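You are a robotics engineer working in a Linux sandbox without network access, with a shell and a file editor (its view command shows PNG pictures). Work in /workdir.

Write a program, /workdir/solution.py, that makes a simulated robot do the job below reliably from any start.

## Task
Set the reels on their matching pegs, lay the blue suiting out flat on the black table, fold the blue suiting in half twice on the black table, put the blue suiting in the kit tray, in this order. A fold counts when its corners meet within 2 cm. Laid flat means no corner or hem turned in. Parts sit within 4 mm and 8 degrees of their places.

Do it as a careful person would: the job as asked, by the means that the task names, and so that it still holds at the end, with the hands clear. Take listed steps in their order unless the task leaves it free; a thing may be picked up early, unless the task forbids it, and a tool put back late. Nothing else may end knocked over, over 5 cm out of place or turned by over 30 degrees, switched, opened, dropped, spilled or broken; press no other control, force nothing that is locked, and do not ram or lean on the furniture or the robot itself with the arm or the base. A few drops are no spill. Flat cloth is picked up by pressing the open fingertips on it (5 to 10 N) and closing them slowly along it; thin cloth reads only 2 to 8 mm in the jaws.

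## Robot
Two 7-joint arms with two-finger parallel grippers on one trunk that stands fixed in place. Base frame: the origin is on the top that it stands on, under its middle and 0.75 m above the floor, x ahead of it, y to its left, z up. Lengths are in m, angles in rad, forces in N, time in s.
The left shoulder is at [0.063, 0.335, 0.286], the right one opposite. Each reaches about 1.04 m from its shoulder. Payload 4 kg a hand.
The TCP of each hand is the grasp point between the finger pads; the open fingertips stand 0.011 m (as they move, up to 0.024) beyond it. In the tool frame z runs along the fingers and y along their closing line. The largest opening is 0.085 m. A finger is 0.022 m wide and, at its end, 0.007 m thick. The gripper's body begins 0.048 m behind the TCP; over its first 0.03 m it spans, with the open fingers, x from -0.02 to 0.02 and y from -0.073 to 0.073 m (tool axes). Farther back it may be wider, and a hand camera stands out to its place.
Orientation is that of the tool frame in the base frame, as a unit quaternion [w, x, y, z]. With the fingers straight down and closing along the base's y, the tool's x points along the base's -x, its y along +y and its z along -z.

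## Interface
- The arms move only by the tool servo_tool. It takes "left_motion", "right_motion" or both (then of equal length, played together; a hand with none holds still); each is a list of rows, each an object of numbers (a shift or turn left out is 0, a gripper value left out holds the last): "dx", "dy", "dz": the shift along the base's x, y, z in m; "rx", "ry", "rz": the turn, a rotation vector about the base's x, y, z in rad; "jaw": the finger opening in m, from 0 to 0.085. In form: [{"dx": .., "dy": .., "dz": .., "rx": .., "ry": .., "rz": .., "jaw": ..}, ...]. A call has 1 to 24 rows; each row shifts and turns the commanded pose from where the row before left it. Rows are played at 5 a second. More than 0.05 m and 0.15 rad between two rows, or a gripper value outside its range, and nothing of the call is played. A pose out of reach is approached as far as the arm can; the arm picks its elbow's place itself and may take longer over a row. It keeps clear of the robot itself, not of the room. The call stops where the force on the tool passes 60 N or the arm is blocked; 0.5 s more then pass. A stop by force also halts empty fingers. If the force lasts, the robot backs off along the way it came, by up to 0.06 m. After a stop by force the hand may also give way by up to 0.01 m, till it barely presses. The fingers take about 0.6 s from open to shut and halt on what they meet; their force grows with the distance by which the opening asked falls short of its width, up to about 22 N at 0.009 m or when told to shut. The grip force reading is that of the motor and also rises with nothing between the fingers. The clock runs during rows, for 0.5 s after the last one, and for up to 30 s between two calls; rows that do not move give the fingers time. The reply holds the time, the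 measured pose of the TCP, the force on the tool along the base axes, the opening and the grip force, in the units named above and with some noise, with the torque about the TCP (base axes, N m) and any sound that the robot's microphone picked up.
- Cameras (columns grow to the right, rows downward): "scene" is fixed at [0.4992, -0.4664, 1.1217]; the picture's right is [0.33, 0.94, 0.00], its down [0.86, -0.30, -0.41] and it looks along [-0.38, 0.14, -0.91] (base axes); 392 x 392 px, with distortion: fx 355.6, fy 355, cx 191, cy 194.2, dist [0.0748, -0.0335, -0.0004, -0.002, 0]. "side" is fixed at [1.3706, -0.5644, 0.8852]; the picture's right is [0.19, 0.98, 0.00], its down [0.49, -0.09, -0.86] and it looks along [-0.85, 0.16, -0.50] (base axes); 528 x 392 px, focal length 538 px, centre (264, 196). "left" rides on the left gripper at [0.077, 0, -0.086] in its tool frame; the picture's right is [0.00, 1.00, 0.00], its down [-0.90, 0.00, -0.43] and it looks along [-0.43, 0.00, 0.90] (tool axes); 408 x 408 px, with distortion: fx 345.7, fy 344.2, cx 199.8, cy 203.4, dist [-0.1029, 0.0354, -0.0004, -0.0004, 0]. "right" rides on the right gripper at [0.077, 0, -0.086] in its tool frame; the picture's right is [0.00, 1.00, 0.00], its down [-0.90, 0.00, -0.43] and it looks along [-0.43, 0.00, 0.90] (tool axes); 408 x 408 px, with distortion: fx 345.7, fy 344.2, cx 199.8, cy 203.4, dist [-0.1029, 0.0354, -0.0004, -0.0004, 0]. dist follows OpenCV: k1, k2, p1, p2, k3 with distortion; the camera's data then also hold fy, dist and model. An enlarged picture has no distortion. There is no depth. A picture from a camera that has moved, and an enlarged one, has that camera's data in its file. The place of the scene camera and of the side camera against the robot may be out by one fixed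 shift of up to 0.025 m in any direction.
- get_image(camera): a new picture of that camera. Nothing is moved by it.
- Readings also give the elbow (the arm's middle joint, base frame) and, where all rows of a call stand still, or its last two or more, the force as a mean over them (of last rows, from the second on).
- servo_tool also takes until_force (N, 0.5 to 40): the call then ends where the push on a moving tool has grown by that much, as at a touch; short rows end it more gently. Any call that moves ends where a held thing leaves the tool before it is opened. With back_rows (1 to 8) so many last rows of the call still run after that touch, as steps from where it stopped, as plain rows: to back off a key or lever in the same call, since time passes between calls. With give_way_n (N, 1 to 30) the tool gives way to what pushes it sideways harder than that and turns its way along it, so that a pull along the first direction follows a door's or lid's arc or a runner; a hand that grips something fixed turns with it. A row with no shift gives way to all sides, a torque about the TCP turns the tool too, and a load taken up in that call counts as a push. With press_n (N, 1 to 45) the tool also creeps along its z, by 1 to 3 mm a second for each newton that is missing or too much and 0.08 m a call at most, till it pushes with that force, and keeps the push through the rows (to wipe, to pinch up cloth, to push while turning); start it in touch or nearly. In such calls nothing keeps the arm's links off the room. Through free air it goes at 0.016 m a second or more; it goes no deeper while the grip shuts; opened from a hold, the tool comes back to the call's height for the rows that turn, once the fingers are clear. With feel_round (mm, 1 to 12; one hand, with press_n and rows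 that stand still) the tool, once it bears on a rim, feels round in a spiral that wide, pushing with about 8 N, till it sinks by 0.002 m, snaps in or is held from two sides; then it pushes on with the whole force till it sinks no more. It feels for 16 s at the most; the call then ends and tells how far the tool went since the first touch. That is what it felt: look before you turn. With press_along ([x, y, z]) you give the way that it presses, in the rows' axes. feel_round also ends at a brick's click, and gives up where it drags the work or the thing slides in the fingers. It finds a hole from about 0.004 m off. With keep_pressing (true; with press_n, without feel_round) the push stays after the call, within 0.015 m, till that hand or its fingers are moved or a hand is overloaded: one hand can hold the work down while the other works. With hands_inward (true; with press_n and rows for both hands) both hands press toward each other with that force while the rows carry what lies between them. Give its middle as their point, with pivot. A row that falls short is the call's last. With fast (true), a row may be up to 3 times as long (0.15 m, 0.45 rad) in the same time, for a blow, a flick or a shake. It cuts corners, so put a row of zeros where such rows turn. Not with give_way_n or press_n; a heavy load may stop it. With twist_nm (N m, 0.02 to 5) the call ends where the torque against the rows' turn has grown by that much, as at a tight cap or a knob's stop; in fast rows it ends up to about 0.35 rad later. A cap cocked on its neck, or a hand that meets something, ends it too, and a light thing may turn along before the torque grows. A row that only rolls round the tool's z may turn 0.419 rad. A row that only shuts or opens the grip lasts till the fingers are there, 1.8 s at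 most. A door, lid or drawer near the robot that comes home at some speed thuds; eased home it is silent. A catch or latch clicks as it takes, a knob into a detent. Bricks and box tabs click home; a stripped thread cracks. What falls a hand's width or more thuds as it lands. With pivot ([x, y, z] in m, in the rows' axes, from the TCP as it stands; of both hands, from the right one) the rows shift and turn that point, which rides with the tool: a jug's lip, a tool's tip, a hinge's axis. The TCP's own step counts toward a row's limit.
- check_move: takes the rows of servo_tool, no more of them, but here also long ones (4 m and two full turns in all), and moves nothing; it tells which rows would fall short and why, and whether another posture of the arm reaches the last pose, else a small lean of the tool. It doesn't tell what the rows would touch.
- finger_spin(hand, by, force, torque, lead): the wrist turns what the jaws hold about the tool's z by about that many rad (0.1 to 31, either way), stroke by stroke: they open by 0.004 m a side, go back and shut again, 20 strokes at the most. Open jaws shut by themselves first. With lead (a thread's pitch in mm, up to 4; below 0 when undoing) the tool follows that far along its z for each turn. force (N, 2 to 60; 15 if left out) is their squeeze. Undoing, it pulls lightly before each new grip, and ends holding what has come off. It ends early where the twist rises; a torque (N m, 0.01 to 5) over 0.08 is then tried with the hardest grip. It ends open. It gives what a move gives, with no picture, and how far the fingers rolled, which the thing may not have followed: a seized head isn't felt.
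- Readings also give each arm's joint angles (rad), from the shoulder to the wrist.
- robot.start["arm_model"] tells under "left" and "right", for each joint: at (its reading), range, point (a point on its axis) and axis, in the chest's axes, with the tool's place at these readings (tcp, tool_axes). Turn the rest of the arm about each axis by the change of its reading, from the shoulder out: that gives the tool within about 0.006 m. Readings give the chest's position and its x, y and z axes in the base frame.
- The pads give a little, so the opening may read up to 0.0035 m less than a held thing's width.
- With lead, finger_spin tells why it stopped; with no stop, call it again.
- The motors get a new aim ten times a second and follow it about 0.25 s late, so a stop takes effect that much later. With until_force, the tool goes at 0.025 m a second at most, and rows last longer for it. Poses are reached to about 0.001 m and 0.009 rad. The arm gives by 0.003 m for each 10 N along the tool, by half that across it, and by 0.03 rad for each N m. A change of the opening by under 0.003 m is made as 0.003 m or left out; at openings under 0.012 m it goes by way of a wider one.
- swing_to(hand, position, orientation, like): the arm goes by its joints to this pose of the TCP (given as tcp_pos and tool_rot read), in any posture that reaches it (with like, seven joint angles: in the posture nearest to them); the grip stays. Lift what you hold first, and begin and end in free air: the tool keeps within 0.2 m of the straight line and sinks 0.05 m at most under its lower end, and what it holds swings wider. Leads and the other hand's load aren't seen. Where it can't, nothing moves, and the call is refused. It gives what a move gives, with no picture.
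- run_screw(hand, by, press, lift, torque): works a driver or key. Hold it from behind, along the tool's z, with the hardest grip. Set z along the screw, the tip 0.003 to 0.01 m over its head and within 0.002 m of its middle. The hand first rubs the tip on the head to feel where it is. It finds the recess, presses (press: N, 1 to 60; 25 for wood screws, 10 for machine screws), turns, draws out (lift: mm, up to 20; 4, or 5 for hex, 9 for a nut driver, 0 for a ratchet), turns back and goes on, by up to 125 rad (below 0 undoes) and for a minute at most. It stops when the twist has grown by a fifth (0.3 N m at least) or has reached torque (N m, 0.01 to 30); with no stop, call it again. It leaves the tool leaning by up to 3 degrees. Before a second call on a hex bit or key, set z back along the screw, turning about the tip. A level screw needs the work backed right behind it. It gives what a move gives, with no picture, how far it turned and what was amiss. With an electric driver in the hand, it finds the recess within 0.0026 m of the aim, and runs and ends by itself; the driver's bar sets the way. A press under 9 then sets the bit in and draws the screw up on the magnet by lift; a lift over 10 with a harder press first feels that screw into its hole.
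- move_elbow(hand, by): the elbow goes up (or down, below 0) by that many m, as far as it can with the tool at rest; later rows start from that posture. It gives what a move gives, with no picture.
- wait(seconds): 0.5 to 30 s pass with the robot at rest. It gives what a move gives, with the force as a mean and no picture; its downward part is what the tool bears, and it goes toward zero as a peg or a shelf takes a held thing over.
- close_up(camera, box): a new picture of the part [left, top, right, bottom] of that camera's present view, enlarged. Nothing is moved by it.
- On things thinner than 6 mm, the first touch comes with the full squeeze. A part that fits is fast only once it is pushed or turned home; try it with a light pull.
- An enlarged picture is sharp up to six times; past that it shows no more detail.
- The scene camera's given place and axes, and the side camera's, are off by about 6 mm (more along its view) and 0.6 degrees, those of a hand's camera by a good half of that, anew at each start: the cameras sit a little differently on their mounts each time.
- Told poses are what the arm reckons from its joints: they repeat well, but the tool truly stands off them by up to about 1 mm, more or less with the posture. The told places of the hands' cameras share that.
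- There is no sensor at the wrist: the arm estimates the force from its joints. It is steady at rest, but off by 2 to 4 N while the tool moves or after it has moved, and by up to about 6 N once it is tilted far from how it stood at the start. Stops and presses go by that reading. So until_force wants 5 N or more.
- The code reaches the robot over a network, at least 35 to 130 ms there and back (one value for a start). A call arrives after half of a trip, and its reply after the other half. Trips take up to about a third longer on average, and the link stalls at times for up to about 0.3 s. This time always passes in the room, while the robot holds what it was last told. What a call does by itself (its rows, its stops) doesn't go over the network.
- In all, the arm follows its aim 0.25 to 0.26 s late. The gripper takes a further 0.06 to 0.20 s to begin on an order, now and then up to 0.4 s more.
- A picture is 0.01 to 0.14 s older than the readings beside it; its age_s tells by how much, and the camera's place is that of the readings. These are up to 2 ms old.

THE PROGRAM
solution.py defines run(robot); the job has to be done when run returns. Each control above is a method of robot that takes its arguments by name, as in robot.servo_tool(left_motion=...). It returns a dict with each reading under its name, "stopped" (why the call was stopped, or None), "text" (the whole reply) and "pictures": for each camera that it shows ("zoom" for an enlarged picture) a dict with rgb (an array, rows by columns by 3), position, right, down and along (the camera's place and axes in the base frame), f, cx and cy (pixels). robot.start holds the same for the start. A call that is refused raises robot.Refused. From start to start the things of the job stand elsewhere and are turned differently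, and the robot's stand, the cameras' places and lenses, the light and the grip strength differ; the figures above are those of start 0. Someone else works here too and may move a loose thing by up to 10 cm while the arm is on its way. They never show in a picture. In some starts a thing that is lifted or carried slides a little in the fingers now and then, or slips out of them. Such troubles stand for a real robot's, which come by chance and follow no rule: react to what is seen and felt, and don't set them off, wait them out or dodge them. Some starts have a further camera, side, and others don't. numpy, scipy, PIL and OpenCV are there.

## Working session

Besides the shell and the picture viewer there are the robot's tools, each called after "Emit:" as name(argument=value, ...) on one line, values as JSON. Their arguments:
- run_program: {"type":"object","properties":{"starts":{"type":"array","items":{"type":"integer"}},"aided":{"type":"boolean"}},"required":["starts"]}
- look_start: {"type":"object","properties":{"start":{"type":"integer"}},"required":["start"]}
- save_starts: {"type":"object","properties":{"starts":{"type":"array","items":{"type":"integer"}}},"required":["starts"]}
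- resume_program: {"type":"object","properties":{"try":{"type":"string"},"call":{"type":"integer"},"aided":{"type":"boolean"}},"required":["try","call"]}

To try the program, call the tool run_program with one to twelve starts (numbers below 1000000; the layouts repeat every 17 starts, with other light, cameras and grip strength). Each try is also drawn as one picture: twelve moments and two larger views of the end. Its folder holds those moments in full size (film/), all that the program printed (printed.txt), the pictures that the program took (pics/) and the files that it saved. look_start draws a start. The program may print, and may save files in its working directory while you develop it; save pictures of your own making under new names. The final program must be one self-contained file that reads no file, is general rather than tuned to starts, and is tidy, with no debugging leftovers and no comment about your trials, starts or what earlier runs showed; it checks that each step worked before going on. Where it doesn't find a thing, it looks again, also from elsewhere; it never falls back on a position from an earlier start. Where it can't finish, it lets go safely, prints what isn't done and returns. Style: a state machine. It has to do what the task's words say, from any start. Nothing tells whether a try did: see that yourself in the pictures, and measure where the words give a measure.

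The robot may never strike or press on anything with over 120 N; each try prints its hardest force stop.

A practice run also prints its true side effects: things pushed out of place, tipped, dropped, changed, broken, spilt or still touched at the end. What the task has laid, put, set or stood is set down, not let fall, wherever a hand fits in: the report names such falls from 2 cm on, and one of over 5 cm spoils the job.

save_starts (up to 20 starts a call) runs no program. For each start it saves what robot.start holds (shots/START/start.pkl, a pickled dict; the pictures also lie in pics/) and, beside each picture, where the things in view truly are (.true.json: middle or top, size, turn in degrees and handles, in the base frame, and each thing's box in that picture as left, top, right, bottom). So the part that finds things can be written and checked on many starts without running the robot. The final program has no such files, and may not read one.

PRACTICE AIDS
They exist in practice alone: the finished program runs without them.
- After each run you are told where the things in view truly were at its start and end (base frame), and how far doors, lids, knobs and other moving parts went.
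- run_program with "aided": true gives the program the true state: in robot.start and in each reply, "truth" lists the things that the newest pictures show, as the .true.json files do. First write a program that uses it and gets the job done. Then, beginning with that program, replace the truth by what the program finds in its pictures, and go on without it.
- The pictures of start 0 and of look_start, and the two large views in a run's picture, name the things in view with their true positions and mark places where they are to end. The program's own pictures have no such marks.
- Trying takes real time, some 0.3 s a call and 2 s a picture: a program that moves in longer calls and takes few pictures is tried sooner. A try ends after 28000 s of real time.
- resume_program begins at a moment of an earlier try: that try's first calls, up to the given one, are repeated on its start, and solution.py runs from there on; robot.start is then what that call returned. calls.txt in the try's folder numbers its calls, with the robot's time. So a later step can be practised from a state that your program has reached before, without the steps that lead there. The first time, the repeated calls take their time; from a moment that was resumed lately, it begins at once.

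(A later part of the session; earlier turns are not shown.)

```bash
cd /workdir && sed -n 1,520p solution.py
```

```text
"""Reels onto their pegs; the blue suiting laid flat, folded twice and put in the kit tray.

The job is a state machine (class Job). Every state starts from a fresh look, so a slip or a
thing that was moved only sends it back to the state that deals with what is seen then.
"""
import math
from collections import Counter
from contextlib import suppress

import cv2
import numpy as np
from scipy import ndimage
from scipy.optimize import least_squares, linear_sum_assignment
from scipy.spatial.transform import Rotation

deg = math.radians


# ---------------------------------------------------------------- geometry and cameras

FINGERS_DOWN = np.diag([-1.0, 1.0, -1.0])
UP = np.array([0, 0, 0.06, 0, 0, 0])  # added to a pose, takes the fingers clear of the work


def unit(v):
    return np.asarray(v, float) / max(np.linalg.norm(v), 1e-9)


def heading(angle):
    return np.array([math.cos(angle), math.sin(angle)])


def bearing(v):
    return math.atan2(v[1], v[0])


def left_of(v):
    return np.array([-v[1], v[0]])


def nearest_turn(angle, to, period=2 * math.pi):
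    """The angle, give or take whole periods, that lies nearest to another."""
    return to + (angle - to + period / 2) % period - period / 2


def ramp(x, zero, one):
    return np.clip((x - zero) / (one - zero), 0.0, 1.0)


def pose(xy, z, yaw, tilt=0.0, roll=0.0):
    """A hand pose. The jaws close across yaw, tilt leans the wrist toward yaw, and roll leans it
    toward the right of yaw."""
    return np.array([xy[0], xy[1], z, yaw, tilt, roll], float)


def tool_axes(p):
    return Rotation.from_euler("ZYX", p[3:]).as_matrix() @ FINGERS_DOWN


def project(picture, points):
    """Pixels at which a picture shows points of the base frame."""
    d = np.asarray(points, float) - picture["position"]
    depth = np.maximum(d @ picture["along"], 1e-3)
    x, y = d @ picture["right"] / depth, d @ picture["down"] / depth
    if picture.get("dist") is not None:
        k1, k2, p1, p2, k3 = picture["dist"]
        r2 = np.minimum(x * x + y * y, 1.0)
        k = 1 + r2 * (k1 + r2 * (k2 + r2 * k3))
        x, y = x * k + 2 * p1 * x * y + p2 * (r2 + 2 * x * x), y * k + p1 * (r2 + 2 * y * y) + 2 * p2 * x * y
    return np.stack([picture["f"] * x + picture["cx"], picture.get("fy", picture["f"]) * y + picture["cy"]], -1)


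def on_level(picture, pixels, z):
    """Where the sight lines of pixels meet the level z."""
    pixels = np.asarray(pixels, float)
    camera = np.array([[picture["f"], 0, picture["cx"]], [0, picture.get("fy", picture["f"]), picture["cy"]], [0, 0, 1]])
    dist = np.array(picture["dist"] if picture.get("dist") is not None else [0.0] * 5, float)
    flat = cv2.undistortPoints(pixels.reshape(-1, 1, 2), camera, dist).reshape(pixels.shape)
    rays = flat[..., :1] * picture["right"] + flat[..., 1:] * picture["down"] + picture["along"]
    origin = np.asarray(picture["position"], float)
    return origin[:2] + rays[..., :2] * (z - origin[2]) / rays[..., 2:]


def remounted(picture, mount):
    """A picture with its camera shifted and turned, in its own axes, by these six numbers."""
    axes = np.array([picture["right"], picture["down"], picture["along"]], float).T
    right, down, along = (axes @ Rotation.from_rotvec(mount[3:]).as_matrix()).T
    return {**picture, "position": picture["position"] + axes @ mount[:3], "right": right, "down": down, "along": along}


class TopView:
    """A picture redrawn on a level plane: rows run along x, columns along y."""

    def __init__(self, picture, centre, size, z=0.0, step=0.001):
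        self.picture, self.step, self.origin = picture, step, np.asarray(centre, float)[:2] - size / 2
        ticks = np.arange(int(size / step)) * step
        self.x, self.y = np.meshgrid(self.origin[0] + ticks, self.origin[1] + ticks, indexing="ij")
        u, v = np.moveaxis(project(picture, np.dstack([self.x, self.y, np.full_like(self.x, z)])), -1, 0).astype(np.float32)
        rgb = np.asarray(picture["rgb"], np.float32)
        self.seen = (u >= 0) & (v >= 0) & (u <= rgb.shape[1] - 1) & (v <= rgb.shape[0] - 1)
        self.rgb = cv2.remap(rgb, u, v, cv2.INTER_LINEAR, borderMode=cv2.BORDER_REPLICATE)

    def points(self, cells):
        return self.origin + np.asarray(cells, float) * self.step

    def sample(self, field, points):
        cells = (np.asarray(points, float) - self.origin) / self.step
        return ndimage.map_coordinates(field, np.moveaxis(cells, -1, 0), order=1, mode="nearest")


def blur(image, sigma):
    return cv2.GaussianBlur(np.asarray(image, np.float32), (0, 0), sigma)


def disc(radius):
    return cv2.getStructuringElement(cv2.MORPH_ELLIPSE, (2 * radius + 1, 2 * radius + 1))


def closed(mask, radius):
    return cv2.morphologyEx(mask.astype(np.uint8), cv2.MORPH_CLOSE, disc(radius)) > 0


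def opened(mask, radius):
    return cv2.morphologyEx(mask.astype(np.uint8), cv2.MORPH_OPEN, disc(radius)) > 0


def grown(mask, radius):
    return cv2.dilate(mask.astype(np.uint8), disc(radius)) > 0


def largest(mask):
    labels, count = ndimage.label(mask)
    return labels == 1 + np.argmax(np.bincount(labels.ravel())[1:]) if count else mask


# ---------------------------------------------------------------- the robot

HANDS = ("left", "right")
HAND_CAMERA = np.array([0.077, 0.0, -0.086])  # in the tool frame
CAMERA_SQUINT = 0.444  # between a hand camera's view and its fingers
HAND_LENGTH = 0.307  # wrist to TCP
FINGER_WIDTH = 0.022
ARM_LENGTH = 0.72  # shoulder to wrist
WRIST_ROOM = 0.25  # the wrist has to keep that far from over its arm's base
PIN_FORCE = 8.0
ONE_PLY = 0.001  # the least opening that tells of cloth in the jaws


class Trouble(Exception):
    """A step didn't go as planned; the job lets go and looks again."""


class Rig:
    """Moves by absolute poses, and pictures of places."""

    def __init__(self, robot):
        self.robot, self.now = robot, dict(robot.start)
        chest, axes = np.array(self.now["chest position"]), np.array(self.now["chest axes"])
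        self.shoulder = {h: chest + np.array(self.now["arm_model"][h]["point"][1]) @ axes for h in HANDS}
        self.base = {h: (chest + np.array(self.now["arm_model"][h]["point"][0]) @ axes)[:2] for h in HANDS}
        self.yaw = {h: self.easy_yaw(h, self.now[h + "_tcp_pos"]) for h in HANDS}
        self.lens, self.mount = {}, {h: np.zeros(6) for h in HANDS}

    def call(self, tool, **arguments):
        try:
            reply = getattr(self.robot, tool)(**arguments)
        except self.robot.Refused as refusal:
            raise Trouble(f"{tool} was refused: {refusal}") from None
        self.now.update(reply)
        return reply

    def gap(self, hand):
        return self.now[hand + "_finger_gap"]

    def pose(self, hand):
        w, x, y, z = self.now[hand + "_tool_rot"]
        yaw, tilt, roll = Rotation.from_matrix(Rotation.from_quat([x, y, z, w]).as_matrix() @ FINGERS_DOWN).as_euler("ZYX")
        self.yaw[hand] = nearest_turn(yaw, self.yaw[hand])
        return np.array([*self.now[hand + "_tcp_pos"], self.yaw[hand], tilt, roll])

    def easy_yaw(self, hand, xy):
        """The yaw at which the wrist is in the middle of its range."""
        return bearing(np.asarray(xy[:2]) - self.base[hand]) + math.pi

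    def right_pose(self, spots, yaw):
        """The right hand's pose at the first of some spots, with the jaws closing across yaw. Near the
        arm's base the hand has to lean away from it."""
        tilt = max(np.radians([0, 8, -8, 16, -16, 24, -24, 32, -32]), key=lambda tilt: min(self.wrist_room(spots, yaw, tilt), WRIST_ROOM))
        return pose(spots[0], 0.025, yaw, tilt)

    def wrist_room(self, spots, yaw, tilt):
        """How near the right wrist comes to its arm's base while the fingers stand on these spots."""
        return np.linalg.norm(np.asarray(spots) + HAND_LENGTH * math.sin(tilt) * heading(yaw) - self.base["right"], axis=1).min()

    def room_to_left(self, spot, distance):
        """How much further left a spot could lie and still be that far from the right arm's base."""
        x, y = spot - self.base["right"]
        return -y - math.sqrt(max(distance ** 2 - x ** 2, 0.0))

    def play(self, rows, **options):
        """Plays {hand: rows}. Tells whether a touch that was asked for ended it."""
        for k in range(0, max(map(len, rows.values())), 24):
            stopped = self.call("servo_tool", **{h + "_motion": r[k:k + 24] for h, r in rows.items()}, **options)["stopped"]
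            for hand, r in rows.items():
                self.yaw[hand] += sum(row.get("rz", 0.0) for row in r[k:k + 24]) / 2  # it stands somewhere along that turn
                self.pose(hand)
            if stopped and "until_force" in options and "left the tool" not in stopped:
                return True
            if stopped:
                raise Trouble(stopped)
        return False

    def rows(self, ways, step, turn, jaw):
        """Rows that take the hands together through {hand: poses}, with one opening or one for each pose."""
        rows, last = {h: [] for h in ways}, [self.pose(h) for h in ways]
        for k, targets in enumerate(zip(*ways.values())):
            grip = {} if jaw is None else {"jaw": float(jaw[k] if np.ndim(jaw) else jaw)}
            n = max(max(np.linalg.norm((b - a)[:3]) / step, np.abs(b - a)[3:].sum() / turn) for a, b in zip(last, targets))
            for hand, track in zip(ways, np.linspace(last, targets, max(1, math.ceil(n)) + 1, axis=1)):
                for a, b in zip(track, track[1:]):
                    spin = Rotation.from_matrix(tool_axes(b) @ tool_axes(a).T).as_rotvec()
                    rows[hand].append(dict(zip(("dx", "dy", "dz", "rx", "ry", "rz"), map(float, [*(b - a)[:3], *spin])), **grip))
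            last = targets
        return rows

    def move(self, ways, step=0.048, jaw=None, strict=True, **options):
        """Takes the hands through {hand: poses}. A hand that was under load ends a little off, so it gets a second go."""
        for _ in range(2):
            touched = self.play(self.rows(ways, step, 0.145, jaw), **options)
            misses = {h: self.pose(h) - way[-1] for h, way in ways.items()}
            ways = {h: ways[h][-1:] for h, miss in misses.items() if np.linalg.norm(miss[:3]) > 0.008 or np.abs(miss[3:]).max() > 0.08}
            if touched or not strict or not ways:
                return touched
            jaw = None
        raise Trouble(f"the {' and '.join(ways)} hand fell short of its pose")

    def swing(self, hand, target, like):
        """Takes a hand to a pose by its joints, in the posture nearest to some angles."""
        x, y, z, w = map(float, Rotation.from_matrix(tool_axes(target)).as_quat())
        stopped = self.call("swing_to", hand=hand, position=target[:3].tolist(), orientation=[w, x, y, z], like=like)["stopped"]
        self.yaw[hand] = target[3]
        if stopped:
            raise Trouble(stopped)

    def reaches(self, ways, jaw=None):
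        rows = self.rows(ways, 0.5, 1.2, jaw)
        return "every row is in reach" in self.call("check_move", **{h + "_motion": r for h, r in rows.items()})["text"]

    def trim(self, hand, target):
        """Takes out the millimetre that a move may leave."""
        miss = target[:3] - self.pose(hand)[:3]
        if np.linalg.norm(miss) > 0.0005:
            self.shift([hand], miss)

    def route(self, hand, target, height):
        """Poses that lead up to a height, round the arm's own base, and down to the target."""
        start = self.pose(hand)
        a, b = start[:2] - self.base[hand], target[:2] - self.base[hand]
        way = [np.r_[start[:2], max(start[2], height), start[3:]], np.r_[target[:2], max(target[2], height), target[3:]]]
        way = list(np.linspace(*way, 4))
        for p, s in zip(way, np.linspace(0, 1, 4)):
            radius = np.linalg.norm(a) * (1 - s) + np.linalg.norm(b) * s
            p[:2] = self.base[hand] + radius * heading(bearing(a) * (1 - s) + bearing(b) * s)
        return way + [target]

    def travel(self, targets, height=0.09, **options):
        self.move({h: self.route(h, t, height) for h, t in targets.items()}, **options)

    def shift(self, hands, by, rows=1, jaw=None, **options):
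        row = dict(zip(("dx", "dy", "dz"), (float(v) / rows for v in by)), **({} if jaw is None else {"jaw": float(jaw)}))
        return self.play({h: [row] * rows for h in hands}, **options)

    def rise(self, hands, z):
        """Lifts hands that are to hold nothing, whatever leaves the fingers on the way."""
        for _ in range(4):
            low = {h: [np.r_[self.pose(h)[:2], z, self.pose(h)[3:]]] for h in hands if self.pose(h)[2] < z - 0.01}
            if low:
                with suppress(Trouble):
                    self.move(low, step=0.03, strict=False)

    def station(self, hand, target, height, jaw):
        """Takes an empty hand to a pose well above the table. An arm that has wound itself toward its limits is swung back."""
        self.travel({hand: target}, height, jaw=jaw, strict=False)
        q, miss = self.now[hand + "_joint angles"], self.pose(hand) - target
        short = np.linalg.norm(miss[:3]) > 0.015 or np.abs(miss[3:]).max() > 0.1
        if short or abs(q[2]) > 1.3 or abs(math.sin(q[1]) * math.sin(q[2])) > 0.35:
            side, easy = 1 if hand == "right" else -1, self.easy_yaw(hand, target)
            with suppress(Trouble):
                self.swing(hand, target, [side * (easy - math.pi), 0.4, 0.0, 1.4, 0.0, 1.35, side * nearest_turn(target[3] - easy, 0.0)])

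    def camera_pose(self, xy, height, yaw):
        """The hand pose that puts its camera over a place, looking nearly straight down."""
        p = pose(xy, height, yaw, 0.3)
        p[:3] -= tool_axes(p) @ HAND_CAMERA
        return p

    def picture(self, camera):
        self.lens[camera] = self.call("get_image", camera=camera)["pictures"][camera]
        return remounted(self.lens[camera], self.mount.get(camera, np.zeros(6)))

    def close_up(self, hand, point, size):
        """An enlarged picture of a square of that size around a point."""
        lens = self.lens.get(hand) or self.robot.start.get("pictures", {}).get(hand) or self.picture(hand)
        p = self.pose(hand)
        axes = tool_axes(p)
        s, c = math.sin(CAMERA_SQUINT), math.cos(CAMERA_SQUINT)
        lens = {**lens, "position": p[:3] + axes @ HAND_CAMERA, "right": axes[:, 1], "down": axes @ [-c, 0, -s], "along": axes @ [-s, 0, c]}
        side = min(lens["rgb"].shape[:2])
        half = min(side / 2, 0.5 * size * lens["f"] / ((np.asarray(point) - lens["position"]) @ lens["along"]))
        u, v = np.clip(project(lens, point), half, side - half)
        box = [int(u - half), int(v - half), int(u + half), int(v + half)]
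        return remounted(self.call("close_up", camera=hand, box=box)["pictures"]["zoom"], self.mount[hand])

    def pinch(self, targets, opening, floor=0.0):
        """Presses the open fingertips on the cloth at {hand: pose}, closes them slowly and lifts a
        little. Tells the openings that are left."""
        n = math.ceil(opening / 0.0048)
        rows = [{"jaw": float(j), "rz": 0.001 * (-1) ** k} for k, j in enumerate(np.linspace(opening, 0, n + 1)[1:])]
        empty = list(targets)
        for force in (7.0, 10.0):
            level = {h: np.r_[targets[h][:2], floor + touch_height(targets[h][4]) - 0.003, targets[h][3:]] for h in empty}
            self.travel(level, height=0.075 + 6 * floor, jaw=opening)
            press = {"press_n": force, "press_along": [0, 0, -1]}
            self.play({h: [{"jaw": opening}] * 3 for h in empty}, **press)
            self.play({h: rows + [{"rz": 0.001}] for h in empty}, **press)
            self.shift(empty, [0, 0, 0.014], rows=2)
            empty = [h for h in targets if self.gap(h) < ONE_PLY]
            if not empty:
                return [self.gap(h) for h in targets]
        raise Trouble("the pinch took no cloth")

    def let_go(self, hands, away):
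        """Opens low over the table, and leaves the way the cloth was laid."""
        dx, dy = (float(v) for v in away)
        rows = [{"jaw": 0.028}, {"dx": dx, "dy": dy, "dz": 0.004}, {"dx": dx, "dy": dy, "dz": 0.02}, {"dz": 0.045}]
        self.play({h: rows for h in hands})

    def pin(self, targets, jaw=0.0, force=PIN_FORCE):
        """Presses the fingertips on the table at {hand: pose}."""
        touch = {h: np.r_[p[:2], touch_height(p[4], jaw), p[3:]] for h, p in targets.items()}
        self.travel({h: p + [0, 0, 0.016, 0, 0, 0] for h, p in touch.items()}, height=0.075, jaw=jaw, strict=False)
        self.move({h: [p] for h, p in touch.items()}, step=0.006)
        self.play({h: [{"jaw": jaw}] * 2 for h in touch}, press_n=force, press_along=[0, 0, -1])

    def slide(self, shifts, turn=0.0, force=PIN_FORCE):
        """Draws pinned cloth over the table by {hand: shift}, turning it about one fixed point."""
        n = max(2, *(math.ceil(np.linalg.norm(by) / 0.012) for by in shifts.values()), math.ceil(abs(turn) / 0.08))
        arc = np.exp(1j * turn * np.arange(n) / n)
        rows = {h: [{"dx": d.real, "dy": d.imag, "rz": float(turn / n)} for d in (complex(*by) * arc / arc.sum()).tolist()] for h, by in shifts.items()}
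        self.play(rows, press_n=force, press_along=[0, 0, -1])


def finger_reach(jaw):
    """How far the fingertips stand beyond the TCP. They draw back as they open."""
    return 0.0245 - 0.0135 * (jaw / 0.085) ** 3


def touch_height(tilt, jaw=0.0):
    """The TCP's height when the fingertips touch the table."""
    return finger_reach(jaw) * math.cos(tilt) + 0.011 * abs(math.sin(tilt))

# ---------------------------------------------------------------- seeing the cloth

SPACING = 0.002  # between the points of an outline


def blueness(rgb):
    return (rgb[..., 2] - rgb[..., 0]) / (rgb[..., 2] + rgb[..., 0] + 16.0)


def cloth_mask(view):
    """The cloth's silhouette, or None. Colour ratios keep shadows out of it."""
    blue = blueness(blur(view.rgb, 0.9))
    smooth = blur(blue, 4)
    if view.seen.mean() < 0.1:
        return None
    ground, peak = np.percentile(smooth[view.seen], [35, 99])
    if peak - ground < 0.12:
        return None
    core = largest(opened((smooth > (ground + peak) / 2) & view.seen, 4))
    if core.sum() * view.step ** 2 < 0.004:
        return None
    around = grown(core, 25) & ~grown(core, 10) & view.seen
    ground = np.median(smooth[around]) if around.any() else ground
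    contrast = np.percentile(blue[core], 60) - ground
    if contrast < 0.17:
        return None
    level = ground + 0.45 * contrast
    mask = opened(closed((blue > level) & grown(core, 30) & view.seen, 3), 1)
    mask = ndimage.binary_fill_holes(largest(mask))
    # Chalk on the table shines through the cloth: bridge the bites that it takes out of the edge.
    red = cv2.medianBlur(np.minimum(view.rgb[..., 0], 255).astype(np.uint8), 7)
    backdrop = cv2.morphologyEx(red, cv2.MORPH_OPEN, np.ones((81, 81), np.uint8))
    chalk = opened((red > 1.6 * backdrop.astype(float) + 12) & (blur(blue, 2) < level), 3)
    patches, count = ndimage.label(grown(chalk, 14))
    for k in range(1, count + 1):
        patch = patches == k
        if (patch & mask).sum() > 100 and patch.sum() * view.step ** 2 < 0.014:
            hull = cv2.convexHull(cv2.findNonZero((patch & mask).astype(np.uint8)))
            mask = cv2.fillConvexPoly(mask.astype(np.uint8), hull, 1) > 0
    return ndimage.binary_fill_holes(mask)


def contour_of(view, mask):
    """A silhouette's smoothed rim, anticlockwise."""
    contours, _ = cv2.findContours(mask.astype(np.uint8), cv2.RETR_EXTERNAL, cv2.CHAIN_APPROX_NONE)
    line = ndimage.gaussian_filter1d(view.points(max(contours, key=len)[:, 0, ::-1]), 1.5, axis=0, mode="wrap")
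    return line if cv2.contourArea(line.astype(np.float32), oriented=True) > 0 else line[::-1]


class Cloth:
    """The cloth as seen from above: its outline (anticlockwise), and where that is hem or corner."""

    def __init__(self, view, mask):
        self.view, self.mask = view, mask
        self.area = mask.sum() * view.step ** 2
        self.centre = view.points(ndimage.center_of_mass(mask))
        self.cut_off = bool((mask & ~ndimage.binary_erosion(view.seen, iterations=4)).any())
        self.depth = (ndimage.distance_transform_edt(mask) - ndimage.distance_transform_edt(~mask)) * view.step
        self.outline = self.trace()
        self.stripes = self.stripe_field()
        self.hem, self.corner, self.tips = self.read_outline()

    def trace(self):
        line = contour_of(self.view, self.mask)
        line = np.vstack([line, line[:1]])
        run = np.r_[0, np.cumsum(np.linalg.norm(np.diff(line, axis=0), axis=1))]
        at = np.arange(0, run[-1], SPACING)
        return np.stack([np.interp(at, run, line[:, 0]), np.interp(at, run, line[:, 1])], 1)

    def stripe_field(self):
        """The stripes' direction as a complex number of twice its angle."""
        light = np.log(blur(self.view.rgb[..., :2].mean(-1), 0.8) + 8)
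        gx, gy = np.gradient(light)
        square = -(gx + 1j * gy) ** 2 * (self.depth > 0.003)
        return (blur(square.real, 5) + 1j * blur(square.imag, 5)) / (blur(np.abs(square), 5) + 1e-9)

    def read_outline(self):
        """A hem runs along the stripes (+1) or straight across them (-1); two such meet squarely at a corner."""
        z = self.outline @ [1, 1j]
        along = np.roll(z, -5) - np.roll(z, 5)
        along /= np.abs(along) + 1e-9
        inside = z + 0.008j * along
        stripes = self.view.sample(self.stripes, np.stack([inside.real, inside.imag], 1))
        match = stripes * np.conj(along) ** 2
        match = ndimage.uniform_filter1d(match.real, 5, mode="wrap") + 1j * ndimage.uniform_filter1d(match.imag, 5, mode="wrap")
        skew = np.abs(np.angle(match ** 2)) / 4
        hem = ramp(skew, deg(20), deg(9)) * ramp(np.abs(match), 0.3, 0.6) * np.sign(match.real)
        arms = ndimage.uniform_filter1d(hem, 17, mode="wrap")
        turn = np.angle((np.roll(z, -22) - np.roll(z, -6)) / (np.roll(z, 6) - np.roll(z, 22)))
        corner = np.sqrt(np.maximum(-np.roll(arms, 14) * np.roll(arms, -14), 0)) * ramp(np.abs(turn - math.pi / 2), deg(40), deg(15))
        bend = np.angle((np.roll(z, -10) - z) / (z - np.roll(z, 10)))
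        tips = np.flatnonzero((bend == ndimage.maximum_filter1d(bend, 21, mode="wrap")) & (bend > deg(28)))
        return hem, ndimage.maximum_filter1d(corner, 7, mode="wrap"), tips

    def arc(self, i, j):
        """Indices of the outline from i on to j."""
        n = len(self.outline)
        return np.arange(i, i + (j - i) % n + 1) % n

    def inset(self, points):
        return self.view.sample(self.depth, points)

    def edge_line(self, a, b, first, last, reach):
        """(normal, offset) of the outline where it runs within reach of a-b, from first to last along it."""
        along = unit(b - a)
        s, off = (self.outline - a) @ along, (self.outline - a) @ left_of(along)
        near = (s > first) & (s < last) & (np.abs(off) < reach)
        if near.sum() >= 10:
            vx, vy, px, py = cv2.fitLine((self.outline[near] * 1000).astype(np.float32), cv2.DIST_L1, 0, 0.01, 0.01).ravel()
            a, along = np.array([px, py]) / 1000.0, np.array([vx, vy], float)
        return left_of(along), left_of(along) @ a

    def quad(self):
        """Four corners, anticlockwise, where straight lines laid on the four sides meet."""
        corners = cv2.boxPoints(cv2.minAreaRect((self.outline * 1000).astype(np.float32))) / 1000.0
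        corners = corners[np.argsort([bearing(c - corners.mean(0)) for c in corners])].astype(float)
        for reach in (0.03, 0.012, 0.006):
            lines = [self.edge_line(a, b, 0.015, np.linalg.norm(b - a) - 0.015, reach) for a, b in zip(corners, np.roll(corners, -1, 0))]
            corners = np.array([crossing(m, n) for m, n in zip(lines[-1:] + lines[:-1], lines)])
        return corners

    def dents(self, least):
        """Places on the quad's rim that the cloth falls short of, the worst first. A blunt corner counts for more."""
        corners = self.quad()
        rim = rim_of(corners)
        depth = -self.inset(rim)
        for k, corner in enumerate(corners):
            reach = self.outline @ unit(corner - self.centre)
            tip = self.outline[reach > reach.max() - 0.008]
            depth[k * len(rim) // 4] += 3 * max(np.ptp(tip @ left_of(unit(corner - self.centre))) - 0.025, 0)
        worst = np.flatnonzero((depth == ndimage.maximum_filter1d(depth, 17, mode="wrap")) & (depth > least))
        return list(rim[worst[np.argsort(-depth[worst])]])

    def sharp_corners(self):
        """The quad's corners, placed by the hems right beside them."""
        quad = self.quad()
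        return np.array([crossing(*(self.edge_line(c, quad[(k + side) % 4], 0.008, 0.045, 0.014) for side in (-1, 1))) for k, c in enumerate(quad)])


def crossing(line, other):
    return np.linalg.lstsq([line[0], other[0]], [line[1], other[1]], rcond=None)[0]


def table_edge(view, valid, axis, low, high):
    """Where, between low and high along x (axis 0) or y (1), the dark table ends; or None."""
    light = np.log(blur(view.rgb, 1.0) + 12)
    change = np.linalg.norm(np.gradient(light, axis=axis), axis=-1) * valid
    strength = np.percentile(change, 80, axis=1 - axis)
    ticks = view.origin[axis] + np.arange(len(strength)) * view.step
    strength[(ticks < low) | (ticks > high)] = 0
    return ticks[np.argmax(strength)] if strength.max() > 0.07 else None


def hem_corner(picture, guess, side, droop):
    """The front corner on one side (+1 is left) of the cloth, near a guess; or None. Its y is read
    behind the length that droops."""
    view = TopView(picture, guess, 0.1)
    blue = ndimage.grey_closing(blueness(blur(view.rgb, 0.7)), 5)
    if view.seen.mean() < 0.2:
```

```bash
cd /workdir && sed -n 520,940p solution.py
```

```text
    if view.seen.mean() < 0.2:
        return None
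    ground, peak = np.percentile(blue[view.seen], [20, 95])
    mask = largest(opened((blue > (ground + peak) / 2) & view.seen, 2))
    if peak - ground < 0.12 or mask.sum() < 250:
        return None
    out, aside = view.x[mask], view.y[mask] * side
    tip = np.argmax(out + aside)
    beside, behind = np.abs(aside - aside[tip] + 0.012) < 0.006, np.abs(out - out[tip] + 0.012 + droop) < 0.006
    if not (beside.any() and behind.any()):
        return None
    corner = np.array([out[beside].max(), side * aside[behind].max()])
    return corner if abs(corner[1] - guess[1]) < 0.035 else None


def sides_of(corners):
    return np.linalg.norm(np.roll(corners, -1, 0) - corners, axis=1)


def rim_of(corners):
    return np.concatenate([np.linspace(a, b, 40, endpoint=False) for a, b in zip(corners, np.roll(corners, -1, 0))])


def shape_faults(cloth, corners):
    """How far the silhouette strays from four straight sides, and how far those are from square."""
    missing = -cloth.inset(rim_of(corners)).min()
    outside = max(((a - cloth.outline) @ left_of(unit(b - a))).max() for a, b in zip(corners, np.roll(corners, -1, 0)))
    diagonals = np.linalg.norm(corners[:2] - corners[2:], axis=1)
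    return missing, outside, abs(diagonals[0] - diagonals[1])


def corner_gap(picture, corner, sides):
    """How far apart the layers of folded cloth end, at a corner from which two sides run.

    A layer that stands out makes a step in the silhouette. One that falls short breaks the stripes."""
    view = TopView(picture, corner + 0.015 * sum(sides), 0.08, 0.002, 0.00025)
    blue, light = blueness(blur(view.rgb, 1.2)), np.log(blur(view.rgb[..., 0], 1.5) + 8)
    body = view.seen.any() and largest(opened(closed((blue > np.percentile(blue[view.seen], [15, 85]).mean()) & view.seen, 12), 2))
    if np.mean(body) < 0.1:
        raise Trouble("the suiting's corner doesn't show")
    stripes = cv2.morphologyEx(light, cv2.MORPH_TOPHAT, disc(20))
    hem_stripe = grown(body, 14) & (stripes > 0.4 * np.percentile(stripes[body], 97))
    mask = ndimage.binary_fill_holes(largest(opened(closed(body | hem_stripe, 3), 2)))
    z = contour_of(view, mask) @ [1, 1j]
    bend = np.angle((np.roll(z, -9) - z) / (z - np.roll(z, 9)))
    steps = np.c_[z.real, z.imag][(bend == ndimage.maximum_filter1d(bend, 13, mode="wrap")) & (bend > deg(42))]
    steps = steps[(np.linalg.norm(steps - corner, axis=1) < 0.03) & (view.sample(ndimage.distance_transform_edt(view.seen), steps) > 12)]
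    ends = [p for p in steps if ((p - steps) @ np.transpose(sides)).min(1).max() < 0.0005]  # none stands out beyond these both ways
    slope = np.dstack(np.gradient(light)) * (ndimage.distance_transform_edt(mask) > 4)[..., None]
    along, across = sorted(sides, key=lambda side: np.square(slope @ side).sum())
    change = (np.abs(blur(slope @ along, 1.5)) - 0.4 * np.abs(blur(slope @ across, 1.5))) / np.percentile(np.abs(slope @ across)[body], 97)
    breaks = view.points(np.argwhere((change == ndimage.maximum_filter(change, 15)) & (change > 0.4)))
    tip = min(ends, key=lambda p: p @ (along + across), default=corner)
    ends += [tip + 1.4 * (b @ along) * along for b in breaks - tip if b @ across < 0.013 and b @ along < 0.03]
    return max((np.linalg.norm(a - b) for a in ends for b in ends), default=0.0)


# ---------------------------------------------------------------- seeing the tray, its pegs and the reels

TRAY_SIZE = np.array([0.29, 0.23])  # toward the row of pegs, and along it
TRAY_RIM, TRAY_FLOOR, BED_SIZE = 0.022, 0.005, 0.22
PEG_ROW, PEG_PITCH, PEG_COUNT = 0.111, 0.055, 4  # the row lies that far from the tray's middle
DISC_RADIUS = 0.024  # the coloured disc under each peg
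REEL_RADIUS, REEL_HEIGHT, BORE_RADIUS = 0.0175, 0.052, 0.0035
REEL_TOP = TRAY_FLOOR + REEL_HEIGHT


def shades(rgb):
    return np.log(np.asarray(rgb, np.float32) + 10)


def tint(rgb):
    """Colour without brightness."""
    s = shades(rgb)
    return np.stack([s[..., 0] - s[..., 1], s[..., 2] - s[..., 1]], -1)


def brightened(picture):
    rgb = np.asarray(picture["rgb"], np.float32)
    return {**picture, "rgb": rgb * np.clip(210 / (np.percentile(rgb, 98) + 1), 1, 3)}


class Tray:
    """The tray's middle, and the way from there to its row of pegs."""

    def __init__(self, centre, angle):
        self.centre, self.out = np.asarray(centre, float), heading(angle)
        self.along = left_of(self.out)

    def place(self, out, along):
        return self.centre + np.multiply.outer(out, self.out) + np.multiply.outer(along, self.along)

    def local(self, points):
        return (np.asarray(points) - self.centre) @ np.array([self.out, self.along]).T

    def floor_at(self, point):
        return TRAY_FLOOR if (np.abs(self.local(point)) < TRAY_SIZE / 2).all() else 0.0

    def room(self, points):
        """How far points lie from the walls and the reels, be it in the free compartment or outside."""
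        local = self.local(points)
        return np.maximum((np.abs(local) - TRAY_SIZE / 2).max(-1), BED_SIZE / 2 - np.abs(local - self.local(self.bed)).max(-1))

    @property
    def bed(self):
        """The middle of the compartment that is free for the cloth."""
        return self.place(-0.03, 0.0)

    @property
    def pegs(self):
        return self.place(PEG_ROW, (np.arange(PEG_COUNT) - (PEG_COUNT - 1) / 2) * PEG_PITCH)

    def fitted(self, numbers, points):
        """The tray moved so that the pegs of these numbers stand at these points."""
        old, new = self.pegs[numbers] @ [1, 1j], np.asarray(points) @ [1, 1j]
        turn = np.exp(1j * np.angle(np.vdot(old - old.mean(), new - new.mean()) + 1e-12))
        centre = new.mean() + (self.centre @ [1, 1j] - old.mean()) * turn
        return Tray([centre.real, centre.imag], bearing(self.out) + np.angle(turn))


def find_tray(picture, near, size, out=None):
    """Looks for the tray's light rim on the dark table. Its coloured end is the one with the pegs, unless that end is known."""
    view = TopView(picture, near, size, TRAY_RIM, 0.003)
    light = np.where(view.seen, shades(view.rgb).mean(-1), np.median(shades(view.rgb)[view.seen]))
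    warm = np.where(view.seen, np.clip(tint(view.rgb) @ [1, -1], -0.2, 0.6), 0)
    woody = (np.minimum(light, np.percentile(light, 85)) + warm).astype(np.float32)
    x, y = np.mgrid[-68:69, -68:69] * view.step
    best = (0.45, None, None)
    for angle in np.arange(0, math.pi, deg(2)):
        c, s = heading(angle)
        beyond = np.maximum(np.abs(c * x + s * y) - TRAY_SIZE[0] / 2, np.abs(c * y - s * x) - TRAY_SIZE[1] / 2)
        kernel = np.clip(-beyond / view.step, -1, 1) * (np.abs(beyond) < 0.007)
        kernel = np.where(kernel > 0, kernel / kernel[kernel > 0].sum(), -kernel / kernel[kernel < 0].sum())
        score = cv2.filter2D(woody, -1, kernel.astype(np.float32), borderType=cv2.BORDER_REPLICATE)
        if score.max() > best[0]:
            best = (score.max(), view.points(np.unravel_index(score.argmax(), score.shape)), angle)
    if best[1] is None:
        return None
    trays = [on_discs(picture, Tray(best[1], best[2] + turn)) for turn in (0, math.pi)]
    return max(trays, key=lambda t: np.ptp(disc_tints(picture, t), axis=0).sum() if out is None else t.out @ out)


def on_discs(picture, tray):
    """The tray shifted so that the rims of its four discs lie where the picture shows edges."""
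    view = TopView(picture, tray.pegs.mean(0), 0.26, TRAY_FLOOR)
    change = np.array(np.gradient(blur(shades(view.rgb), 1.0), axis=(0, 1)))
    change -= 0.7 * change.mean(-1, keepdims=True)  # shadows count for less
    rays, shifts = spokes(40), np.moveaxis(np.mgrid[-12:13, -12:13], 0, -1).reshape(-1, 2) * 0.001
    rims = shifts[:, None, None] + tray.pegs[:, None] + DISC_RADIUS * rays
    outward = [sum(view.sample(change[axis, ..., k] * view.seen, rims) * rays[:, axis] for axis in (0, 1)) for k in range(3)]
    votes = np.sqrt(np.linalg.norm(outward, axis=0)).sum((1, 2))
    return Tray(tray.centre + shifts[votes.argmax()], bearing(tray.out))


def colours_at(picture, points):
    """The colours that a picture shows at points; nan outside of it."""
    u, v = np.moveaxis(project(picture, points), -1, 0)
    rgb = np.asarray(picture["rgb"], np.float32)
    return np.stack([ndimage.map_coordinates(rgb[..., k], [v, u], order=1, cval=np.nan) for k in range(3)], -1)


def lifted(points, z):
    return np.concatenate([points, np.broadcast_to(z, points.shape[:-1])[..., None]], -1)


def spokes(count):
    return np.array([heading(a) for a in np.arange(count) * 2 * math.pi / count])


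def disc_tints(picture, tray):
    """The discs' colours, taken near their rims, which stay in sight around a reel."""
    ring = tray.pegs[:, None] + (DISC_RADIUS - 0.003) * spokes(32)
    return np.ma.masked_invalid(tint(colours_at(picture, lifted(ring, TRAY_FLOOR)))).mean(1).filled(0.0)


def fit_circle(picture, centre, radius, z, slack):
    """The centre of a level circle within slack of a guess, or None if too little of its rim shows."""
    rays, step = spokes(72), 0.0002
    ticks = np.arange(-slack, slack + step / 2, step)
    shifts = np.stack(np.meshgrid(ticks, ticks), -1).reshape(-1, 2)
    for reach in (slack, 0.001):
        offsets = np.arange(-reach - 0.0016, reach + 0.0017, step)
        profile = shades(colours_at(picture, lifted(centre + rays[:, None] * (radius + offsets)[:, None], z)))
        change = np.nan_to_num(ndimage.gaussian_filter(profile, (0.7, 2, 0), order=(0, 1, 0), mode=("wrap", "nearest", "nearest")))
        edge = np.linalg.norm(change - 0.7 * change.mean(-1, keepdims=True), axis=-1)  # shadows count for less
        if reach == slack:
            cells = (shifts @ rays.T - offsets[0]) / step
            votes = ndimage.map_coordinates(np.sqrt(edge), [np.broadcast_to(np.arange(len(rays)), cells.shape), cells], order=1)
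            centre = centre + shifts[votes.sum(1).argmax()]
    off = offsets[4:-4][edge[:, 4:-4].argmax(1)]
    on_rim = (np.abs(off - np.median(off)) < 0.0008) & (np.abs(off) < 0.0015)
    model = np.c_[rays, np.ones(len(rays))]
    for _ in range(3):
        if on_rim.mean() < 0.4:
            return None
        fit = np.linalg.lstsq(model[on_rim], off[on_rim], rcond=None)[0]
        on_rim = np.abs(off - model @ fit) < 0.0006
    return centre + fit[:2]


def find_reels(picture, near, size, z=REEL_TOP, shaded=False):
    """The centres of standing reels: light round tops with a dark bore. A top in the hand's shade is dull and patchy."""
    contrast = 0.2 if shaded else 0.45
    view = TopView(picture, near, size, z)
    light = blur(shades(view.rgb).mean(-1), 0.8)
    face = np.min([ndimage.shift(light, r / view.step * ray, order=1, mode="nearest") for r in (0.0065, 0.009) for ray in spokes(10)], axis=0)
    score = blur(face - light, 0.8) * view.seen
    patch = np.moveaxis(np.mgrid[-22:23, -22:23], 0, -1) * 0.00025
    radii = (BORE_RADIUS - 0.0015, BORE_RADIUS + 0.0017, REEL_RADIUS - 0.006, REEL_RADIUS - 0.0018, REEL_RADIUS + 0.0018)
    reels = []
    for peak in np.argwhere((score == ndimage.maximum_filter(score, 15)) & (score > contrast / 2)):
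        centre, high, low = view.points(peak), face[tuple(peak)], light[tuple(peak)]
        for _ in range(2):
            shade = shades(colours_at(picture, lifted(centre + patch, z))).mean(-1)
            dark = np.nan_to_num(ramp(shade, 0.8 * high + 0.2 * low, 0.5 * (high + low))) * (np.linalg.norm(patch, axis=-1) < 0.0055)
            centre = centre + np.tensordot(dark, patch, 2) / (dark.sum() + 1e-6)
        bore, lip, top, rim, beyond = (shades(colours_at(picture, lifted(centre + r * spokes(24), z))) for r in radii)
        edge, unevenness = (np.percentile(np.nan_to_num(np.linalg.norm(rim - other, axis=1)), share) for other, share in ((beyond, 70), (top, 50)))
        size = math.sqrt(dark.sum() / math.pi) * 0.00025
        if np.percentile((lip - bore).mean(1), 10) > contrast and (shaded or edge > max(0.25, 4 * unevenness)) and abs(size - BORE_RADIUS) < 0.001:
            reels.append(centre)
    return reels


def thread_tints(picture, reel, reels):
    """Colour samples of the thread, from that part of a reel's side that the camera sees."""
    eye = np.asarray(picture["position"])
    turns = bearing(eye[:2] - reel) + np.linspace(-0.7, 0.7, 9)
    side = np.array([[*(reel + (REEL_RADIUS - 0.002) * heading(a)), z] for a in turns for z in np.linspace(0.014, 0.048, 12)])
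    on_top = eye[:2] + (side[:, :2] - eye[:2]) * (REEL_TOP - eye[2]) / (side[:, 2:] - eye[2])
    clear = np.all([np.linalg.norm(on_top - c, axis=1) > REEL_RADIUS + 0.003 for c in reels], axis=0)
    tints = tint(colours_at(picture, side[clear]))
    return tints[np.isfinite(tints).all(1)]


def fit_mount(sightings):
    """How a hand's camera sits on its mount, so that all its sightings of a thing agree.

    Takes, for each thing, a list of (picture, point at which it shows the thing)."""
    groups = [[(p, project(p, point), point[2]) for p, point in seen] for seen in sightings if len(seen) > 1]

    def misfit(mount):
        places = [np.array([on_level(remounted(p, mount), uv, z) for p, uv, z in group]) for group in groups]
        apart = np.concatenate([(p - p.mean(0)).ravel() / 0.0004 for p in places])
        return np.r_[apart / (1 + apart ** 2) ** 0.25, mount[:3] / 0.003, mount[3:] / deg(0.4)]

    return least_squares(lambda milli: misfit(milli / 1000), np.zeros(6), diff_step=1e-3).x / 1000 if groups else np.zeros(6)


class TraySurvey:
    """What several pictures of one hand's camera tell: its mount, the tray and the standing reels."""

    def __init__(self, pictures, near, end_known):
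        trays = [find_tray(p, near.centre, 0.6, near.out if end_known else None) for p in pictures]

        def alike(a, b):
            return a and b and np.linalg.norm(a.centre - b.centre) < 0.025 and a.out @ b.out > 0.9

        self.tray = max(trays, key=lambda a: sum(bool(alike(a, b)) for b in trays))
        trays = [t if alike(t, self.tray) else None for t in trays]
        if sum(t is not None for t in trays) < 2:
            raise Trouble("the tray isn't where it was")
        discs, reels = [[] for _ in range(PEG_COUNT)], []
        for picture, tray in zip(pictures, trays):
            for k, peg in enumerate(tray.pegs if tray else []):
                centre = fit_circle(picture, peg, DISC_RADIUS, TRAY_FLOOR, 0.005)
                discs[k] += [] if centre is None else [(picture, np.r_[centre, TRAY_FLOOR])]
            for centre in find_reels(picture, self.tray.centre, 0.56):
                known = [r for r in reels if np.linalg.norm(r[0][1][:2] - centre) < 0.02]
                reels += [] if known else [[]]
                (known or reels)[-1].append((picture, self.at_true_height(picture, centre)))
        reels = sorted((r for r in reels if len(r) > 1), key=len, reverse=True)[:PEG_COUNT]
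        self.mount = fit_mount(reels + discs)
        self.reels = [self.place(r) for r in reels]
        pegs = {k: self.place(d) for k, d in enumerate(discs) if len(d) > 1}
        pegs.update({k: r for k, p in enumerate(self.tray.pegs) for r in self.reels if np.linalg.norm(r - p) < DISC_RADIUS})
        if len(pegs) < 2:
            raise Trouble("the pegs don't show")
        self.tray = self.tray.fitted(list(pegs), list(pegs.values()))
        self.pictures = [remounted(p, self.mount) for p in pictures]
        self.disc_tints = disc_tints(self.pictures[0], self.tray)
        self.threads = [np.concatenate([thread_tints(p, r, self.reels) for p in self.pictures]) for r in self.reels]

    def at_true_height(self, picture, centre):
        z = self.tray.floor_at(centre) + REEL_HEIGHT
        return np.r_[on_level(picture, project(picture, [*centre, REEL_TOP]), z), z]

    def place(self, sightings):
        return np.median([on_level(remounted(p, self.mount), project(p, point), point[2]) for p, point in sightings], axis=0)

    def match(self, discs):
        """{peg number: place of the reel of its colour}. Thread is duller than the paint."""
        wanted = 0.4 * np.median(discs, axis=0) + 0.6 * discs
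        cost = np.zeros((len(self.reels), PEG_COUNT))
        for k, (reel, thread) in enumerate(zip(self.reels, self.threads)):
            cost[k] = ((np.median(thread, axis=0) - wanted) ** 2).sum(1) if len(thread) >= 15 else 0.0
            cost[k] -= 0.05 * (np.linalg.norm(self.tray.pegs - reel, axis=1) < 0.006)
        return {int(peg): self.reels[k] for k, peg in zip(*linear_sum_assignment(cost))}


# ---------------------------------------------------------------- the reels

REEL_GRIP = REEL_HEIGHT + 0.002  # the TCP stands this high over the foot of a reel that it holds
REEL_FACET = deg(30)  # jaws that shut midway between two such steps from the tray's axes don't roll a reel
PEG_TIP = 0.04
REEL_HOLDS = [(180, 0), (210, 0), (210, -10), (240, -12), (150, 0), (210, -18), (120, 0), (90, 0)]  # yaw and tilt, degrees


def clearance(way, things):
    """How near a broken line comes to any of some places."""
    line = np.concatenate([np.linspace(a[:2], b[:2], 30) for a, b in zip(way, way[1:])])
    return min((np.linalg.norm(line - t, axis=1).min() for t in things), default=1.0)


class ReelStates:
    """The left hand sets the reels on their pegs."""

    def look(self, camera):
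        return brightened(self.rig.picture(camera))

    def locate_tray(self):
        rig, out = self.rig, None if self.discs is None else self.tray.out
        tray = find_tray(self.look("scene"), [0.15, 0.0], 1.0) if self.lately("locate_tray") == 1 else None
        for y in (0.0, -0.15, 0.15):
            if tray is None:
                rig.station("left", rig.camera_pose([0.22, y], 0.55, deg(20)), 0.2, 0.085)
                tray = find_tray(self.look("left"), [0.22, y], 0.7, out)
        if tray is None:
            raise Trouble("the tray doesn't show")
        self.tray = tray
        return self.survey_tray

    def survey_tray(self):
        """Looks at the tray from three sides, which also tells how the camera sits on the hand.
        After a look that fell short, it looks from other sides and from higher up."""
        rig, pictures = self.rig, []
        self.fallback, again = self.locate_tray, self.poor_surveys % 4
        self.poor_surveys += 1
        yaws = sorted(np.radians([30, 120, 210]) + deg((0, -20, 20, -40)[again]), key=lambda yaw: abs(yaw - rig.pose("left")[3]))
        for yaw, z in zip(yaws, np.array([0.31, 0.27, 0.23]) + 0.04 * again):
            rig.travel({"left": pose(self.tray.centre, z, yaw, 0.22)}, height=0.14, jaw=0.085, strict=False)
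            pictures.append(self.look("left"))
        self.survey = survey = TraySurvey(pictures, self.tray, self.discs is not None)
        rig.mount["left"] = rig.mount["left"] + survey.mount
        self.discs = survey.disc_tints if self.discs is None else self.discs
        self.tray, self.reels = survey.tray, survey.match(self.discs)
        self.fallback, self.reels_set = self.survey_tray, len(self.reels) == PEG_COUNT and not self.loose_reels()
        if len(self.reels) < PEG_COUNT and not (again == 3 and self.loose_reels()):
            raise Trouble("a reel doesn't stand anywhere in sight")
        self.poor_surveys = 0
        return self.after_reels if self.reels_set else self.take_reel

    def loose_reels(self):
        return [k for k, place in self.reels.items() if np.linalg.norm(place - self.tray.pegs[k]) > 0.004]

    def carry_way(self, k):
        """Where reel k goes: in at its peg from the side of the open floor, or aside if that peg is taken."""
        others = [place for j, place in self.reels.items() if j != k]
        peg = self.tray.pegs[k]
        way = [self.reels[k], peg - 0.045 * self.tray.out, peg]
        if clearance([peg, peg], others) < 0.03:
            way = [self.reels[k], self.free_spot(others)]
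        return way, clearance(way, others) > 2 * REEL_RADIUS + 0.005

    def free_spot(self, others):
        spots = [self.tray.place(a, b) for a in (-0.03, 0.02, -0.08) for b in (0.0, -0.055, 0.055)]
        return max(spots, key=lambda s: min(clearance([s, s], others), 0.09))

    def take_reel(self):
        rig = self.rig
        k = max(self.loose_reels(), key=lambda k: (len(self.carry_way(k)[0]), self.carry_way(k)[1], self.tray.local(self.reels[k])[0]))
        way, low = self.carry_way(k)
        floor = self.tray.floor_at(way[0])
        others = [place for j, place in self.reels.items() if j != k] + list(self.tray.pegs)
        for yaw, tilt in np.radians(REEL_HOLDS):
            yaw = nearest_turn(bearing(self.tray.out) + REEL_FACET / 2, yaw, REEL_FACET)
            fingers = [way[0] + 0.03 * left_of(heading(yaw)) * side for side in (-1, 1)]
            poses = [pose(way[0], z, yaw, tilt) for z in (0.13, floor + REEL_GRIP)] + [pose(way[-1], z, yaw, tilt) for z in (0.12, REEL_GRIP)]
            if min(clearance([f, f], [o for o in others if np.linalg.norm(o - way[0]) > 0.02]) for f in fingers) > 0.024 and rig.reaches({"left": poses}, 0.05):
                break
        else:
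            raise Trouble("no hold reaches both the reel and its peg")
        rig.travel({"left": poses[0]}, height=0.13, jaw=0.052)
        seen = [s for s in find_reels(self.look("left"), way[0], 0.06, floor + REEL_HEIGHT, shaded=True) if np.linalg.norm(s - way[0]) < 0.005]
        if not seen:
            raise Trouble("the reel isn't where it was")
        self.reels[k] = seen[0]
        grip = pose(seen[0], floor + REEL_GRIP, yaw, tilt)
        rig.move({"left": [grip + [0, 0, 0.035, 0, 0, 0]]})
        if rig.move({"left": [grip]}, until_force=10):
            raise Trouble("the fingers met something on the way down to the reel")
        rig.trim("left", grip)
        rig.play({"left": [{"jaw": 0.04}, {"jaw": 0.02}]})
        if abs(rig.gap("left") - 2 * REEL_RADIUS) > 0.006:
            raise Trouble("the jaws didn't shut on the reel")
        at = rig.pose("left")
        foot = np.r_[seen[0], floor] - at[:3]
        foot[:2] -= (foot[:2] @ left_of(heading(yaw))) * left_of(heading(yaw))  # the jaws centre it
        self.held = (k, grip, tool_axes(at).T @ foot, low)
        return self.set_reel

    def set_reel(self):
        rig = self.rig
        k, grip, foot, low = self.held
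        way = self.carry_way(k)[0]

        def with_foot_at(xy, z, turned):
            return np.r_[np.r_[xy, z] - tool_axes(turned) @ foot, turned[3:]]

        height = (PEG_TIP if low else REEL_TOP) + 0.008
        rig.move({"left": [with_foot_at(p, height, grip) for p in way]}, step=0.025)
        picture = self.look("left")
        at = rig.pose("left")
        top = at[:3] + tool_axes(at) @ foot + [0, 0, REEL_HEIGHT]
        seen = [s for s in find_reels(picture, top, 0.05, top[2], shaded=True) if np.linalg.norm(s - top[:2]) < 0.006]
        if not seen and self.lately("put_reel_back") < 3:
            raise Trouble("the reel has slid in the fingers")
        aim, across = way[-1], left_of(heading(at[3]))
        disc = fit_circle(picture, aim, DISC_RADIUS, TRAY_FLOOR, 0.003)
        if seen and disc is not None:
            aim = (aim + disc) / 2 + across * (((disc - aim) / 2 - seen[0] + top[:2]) @ across)
```

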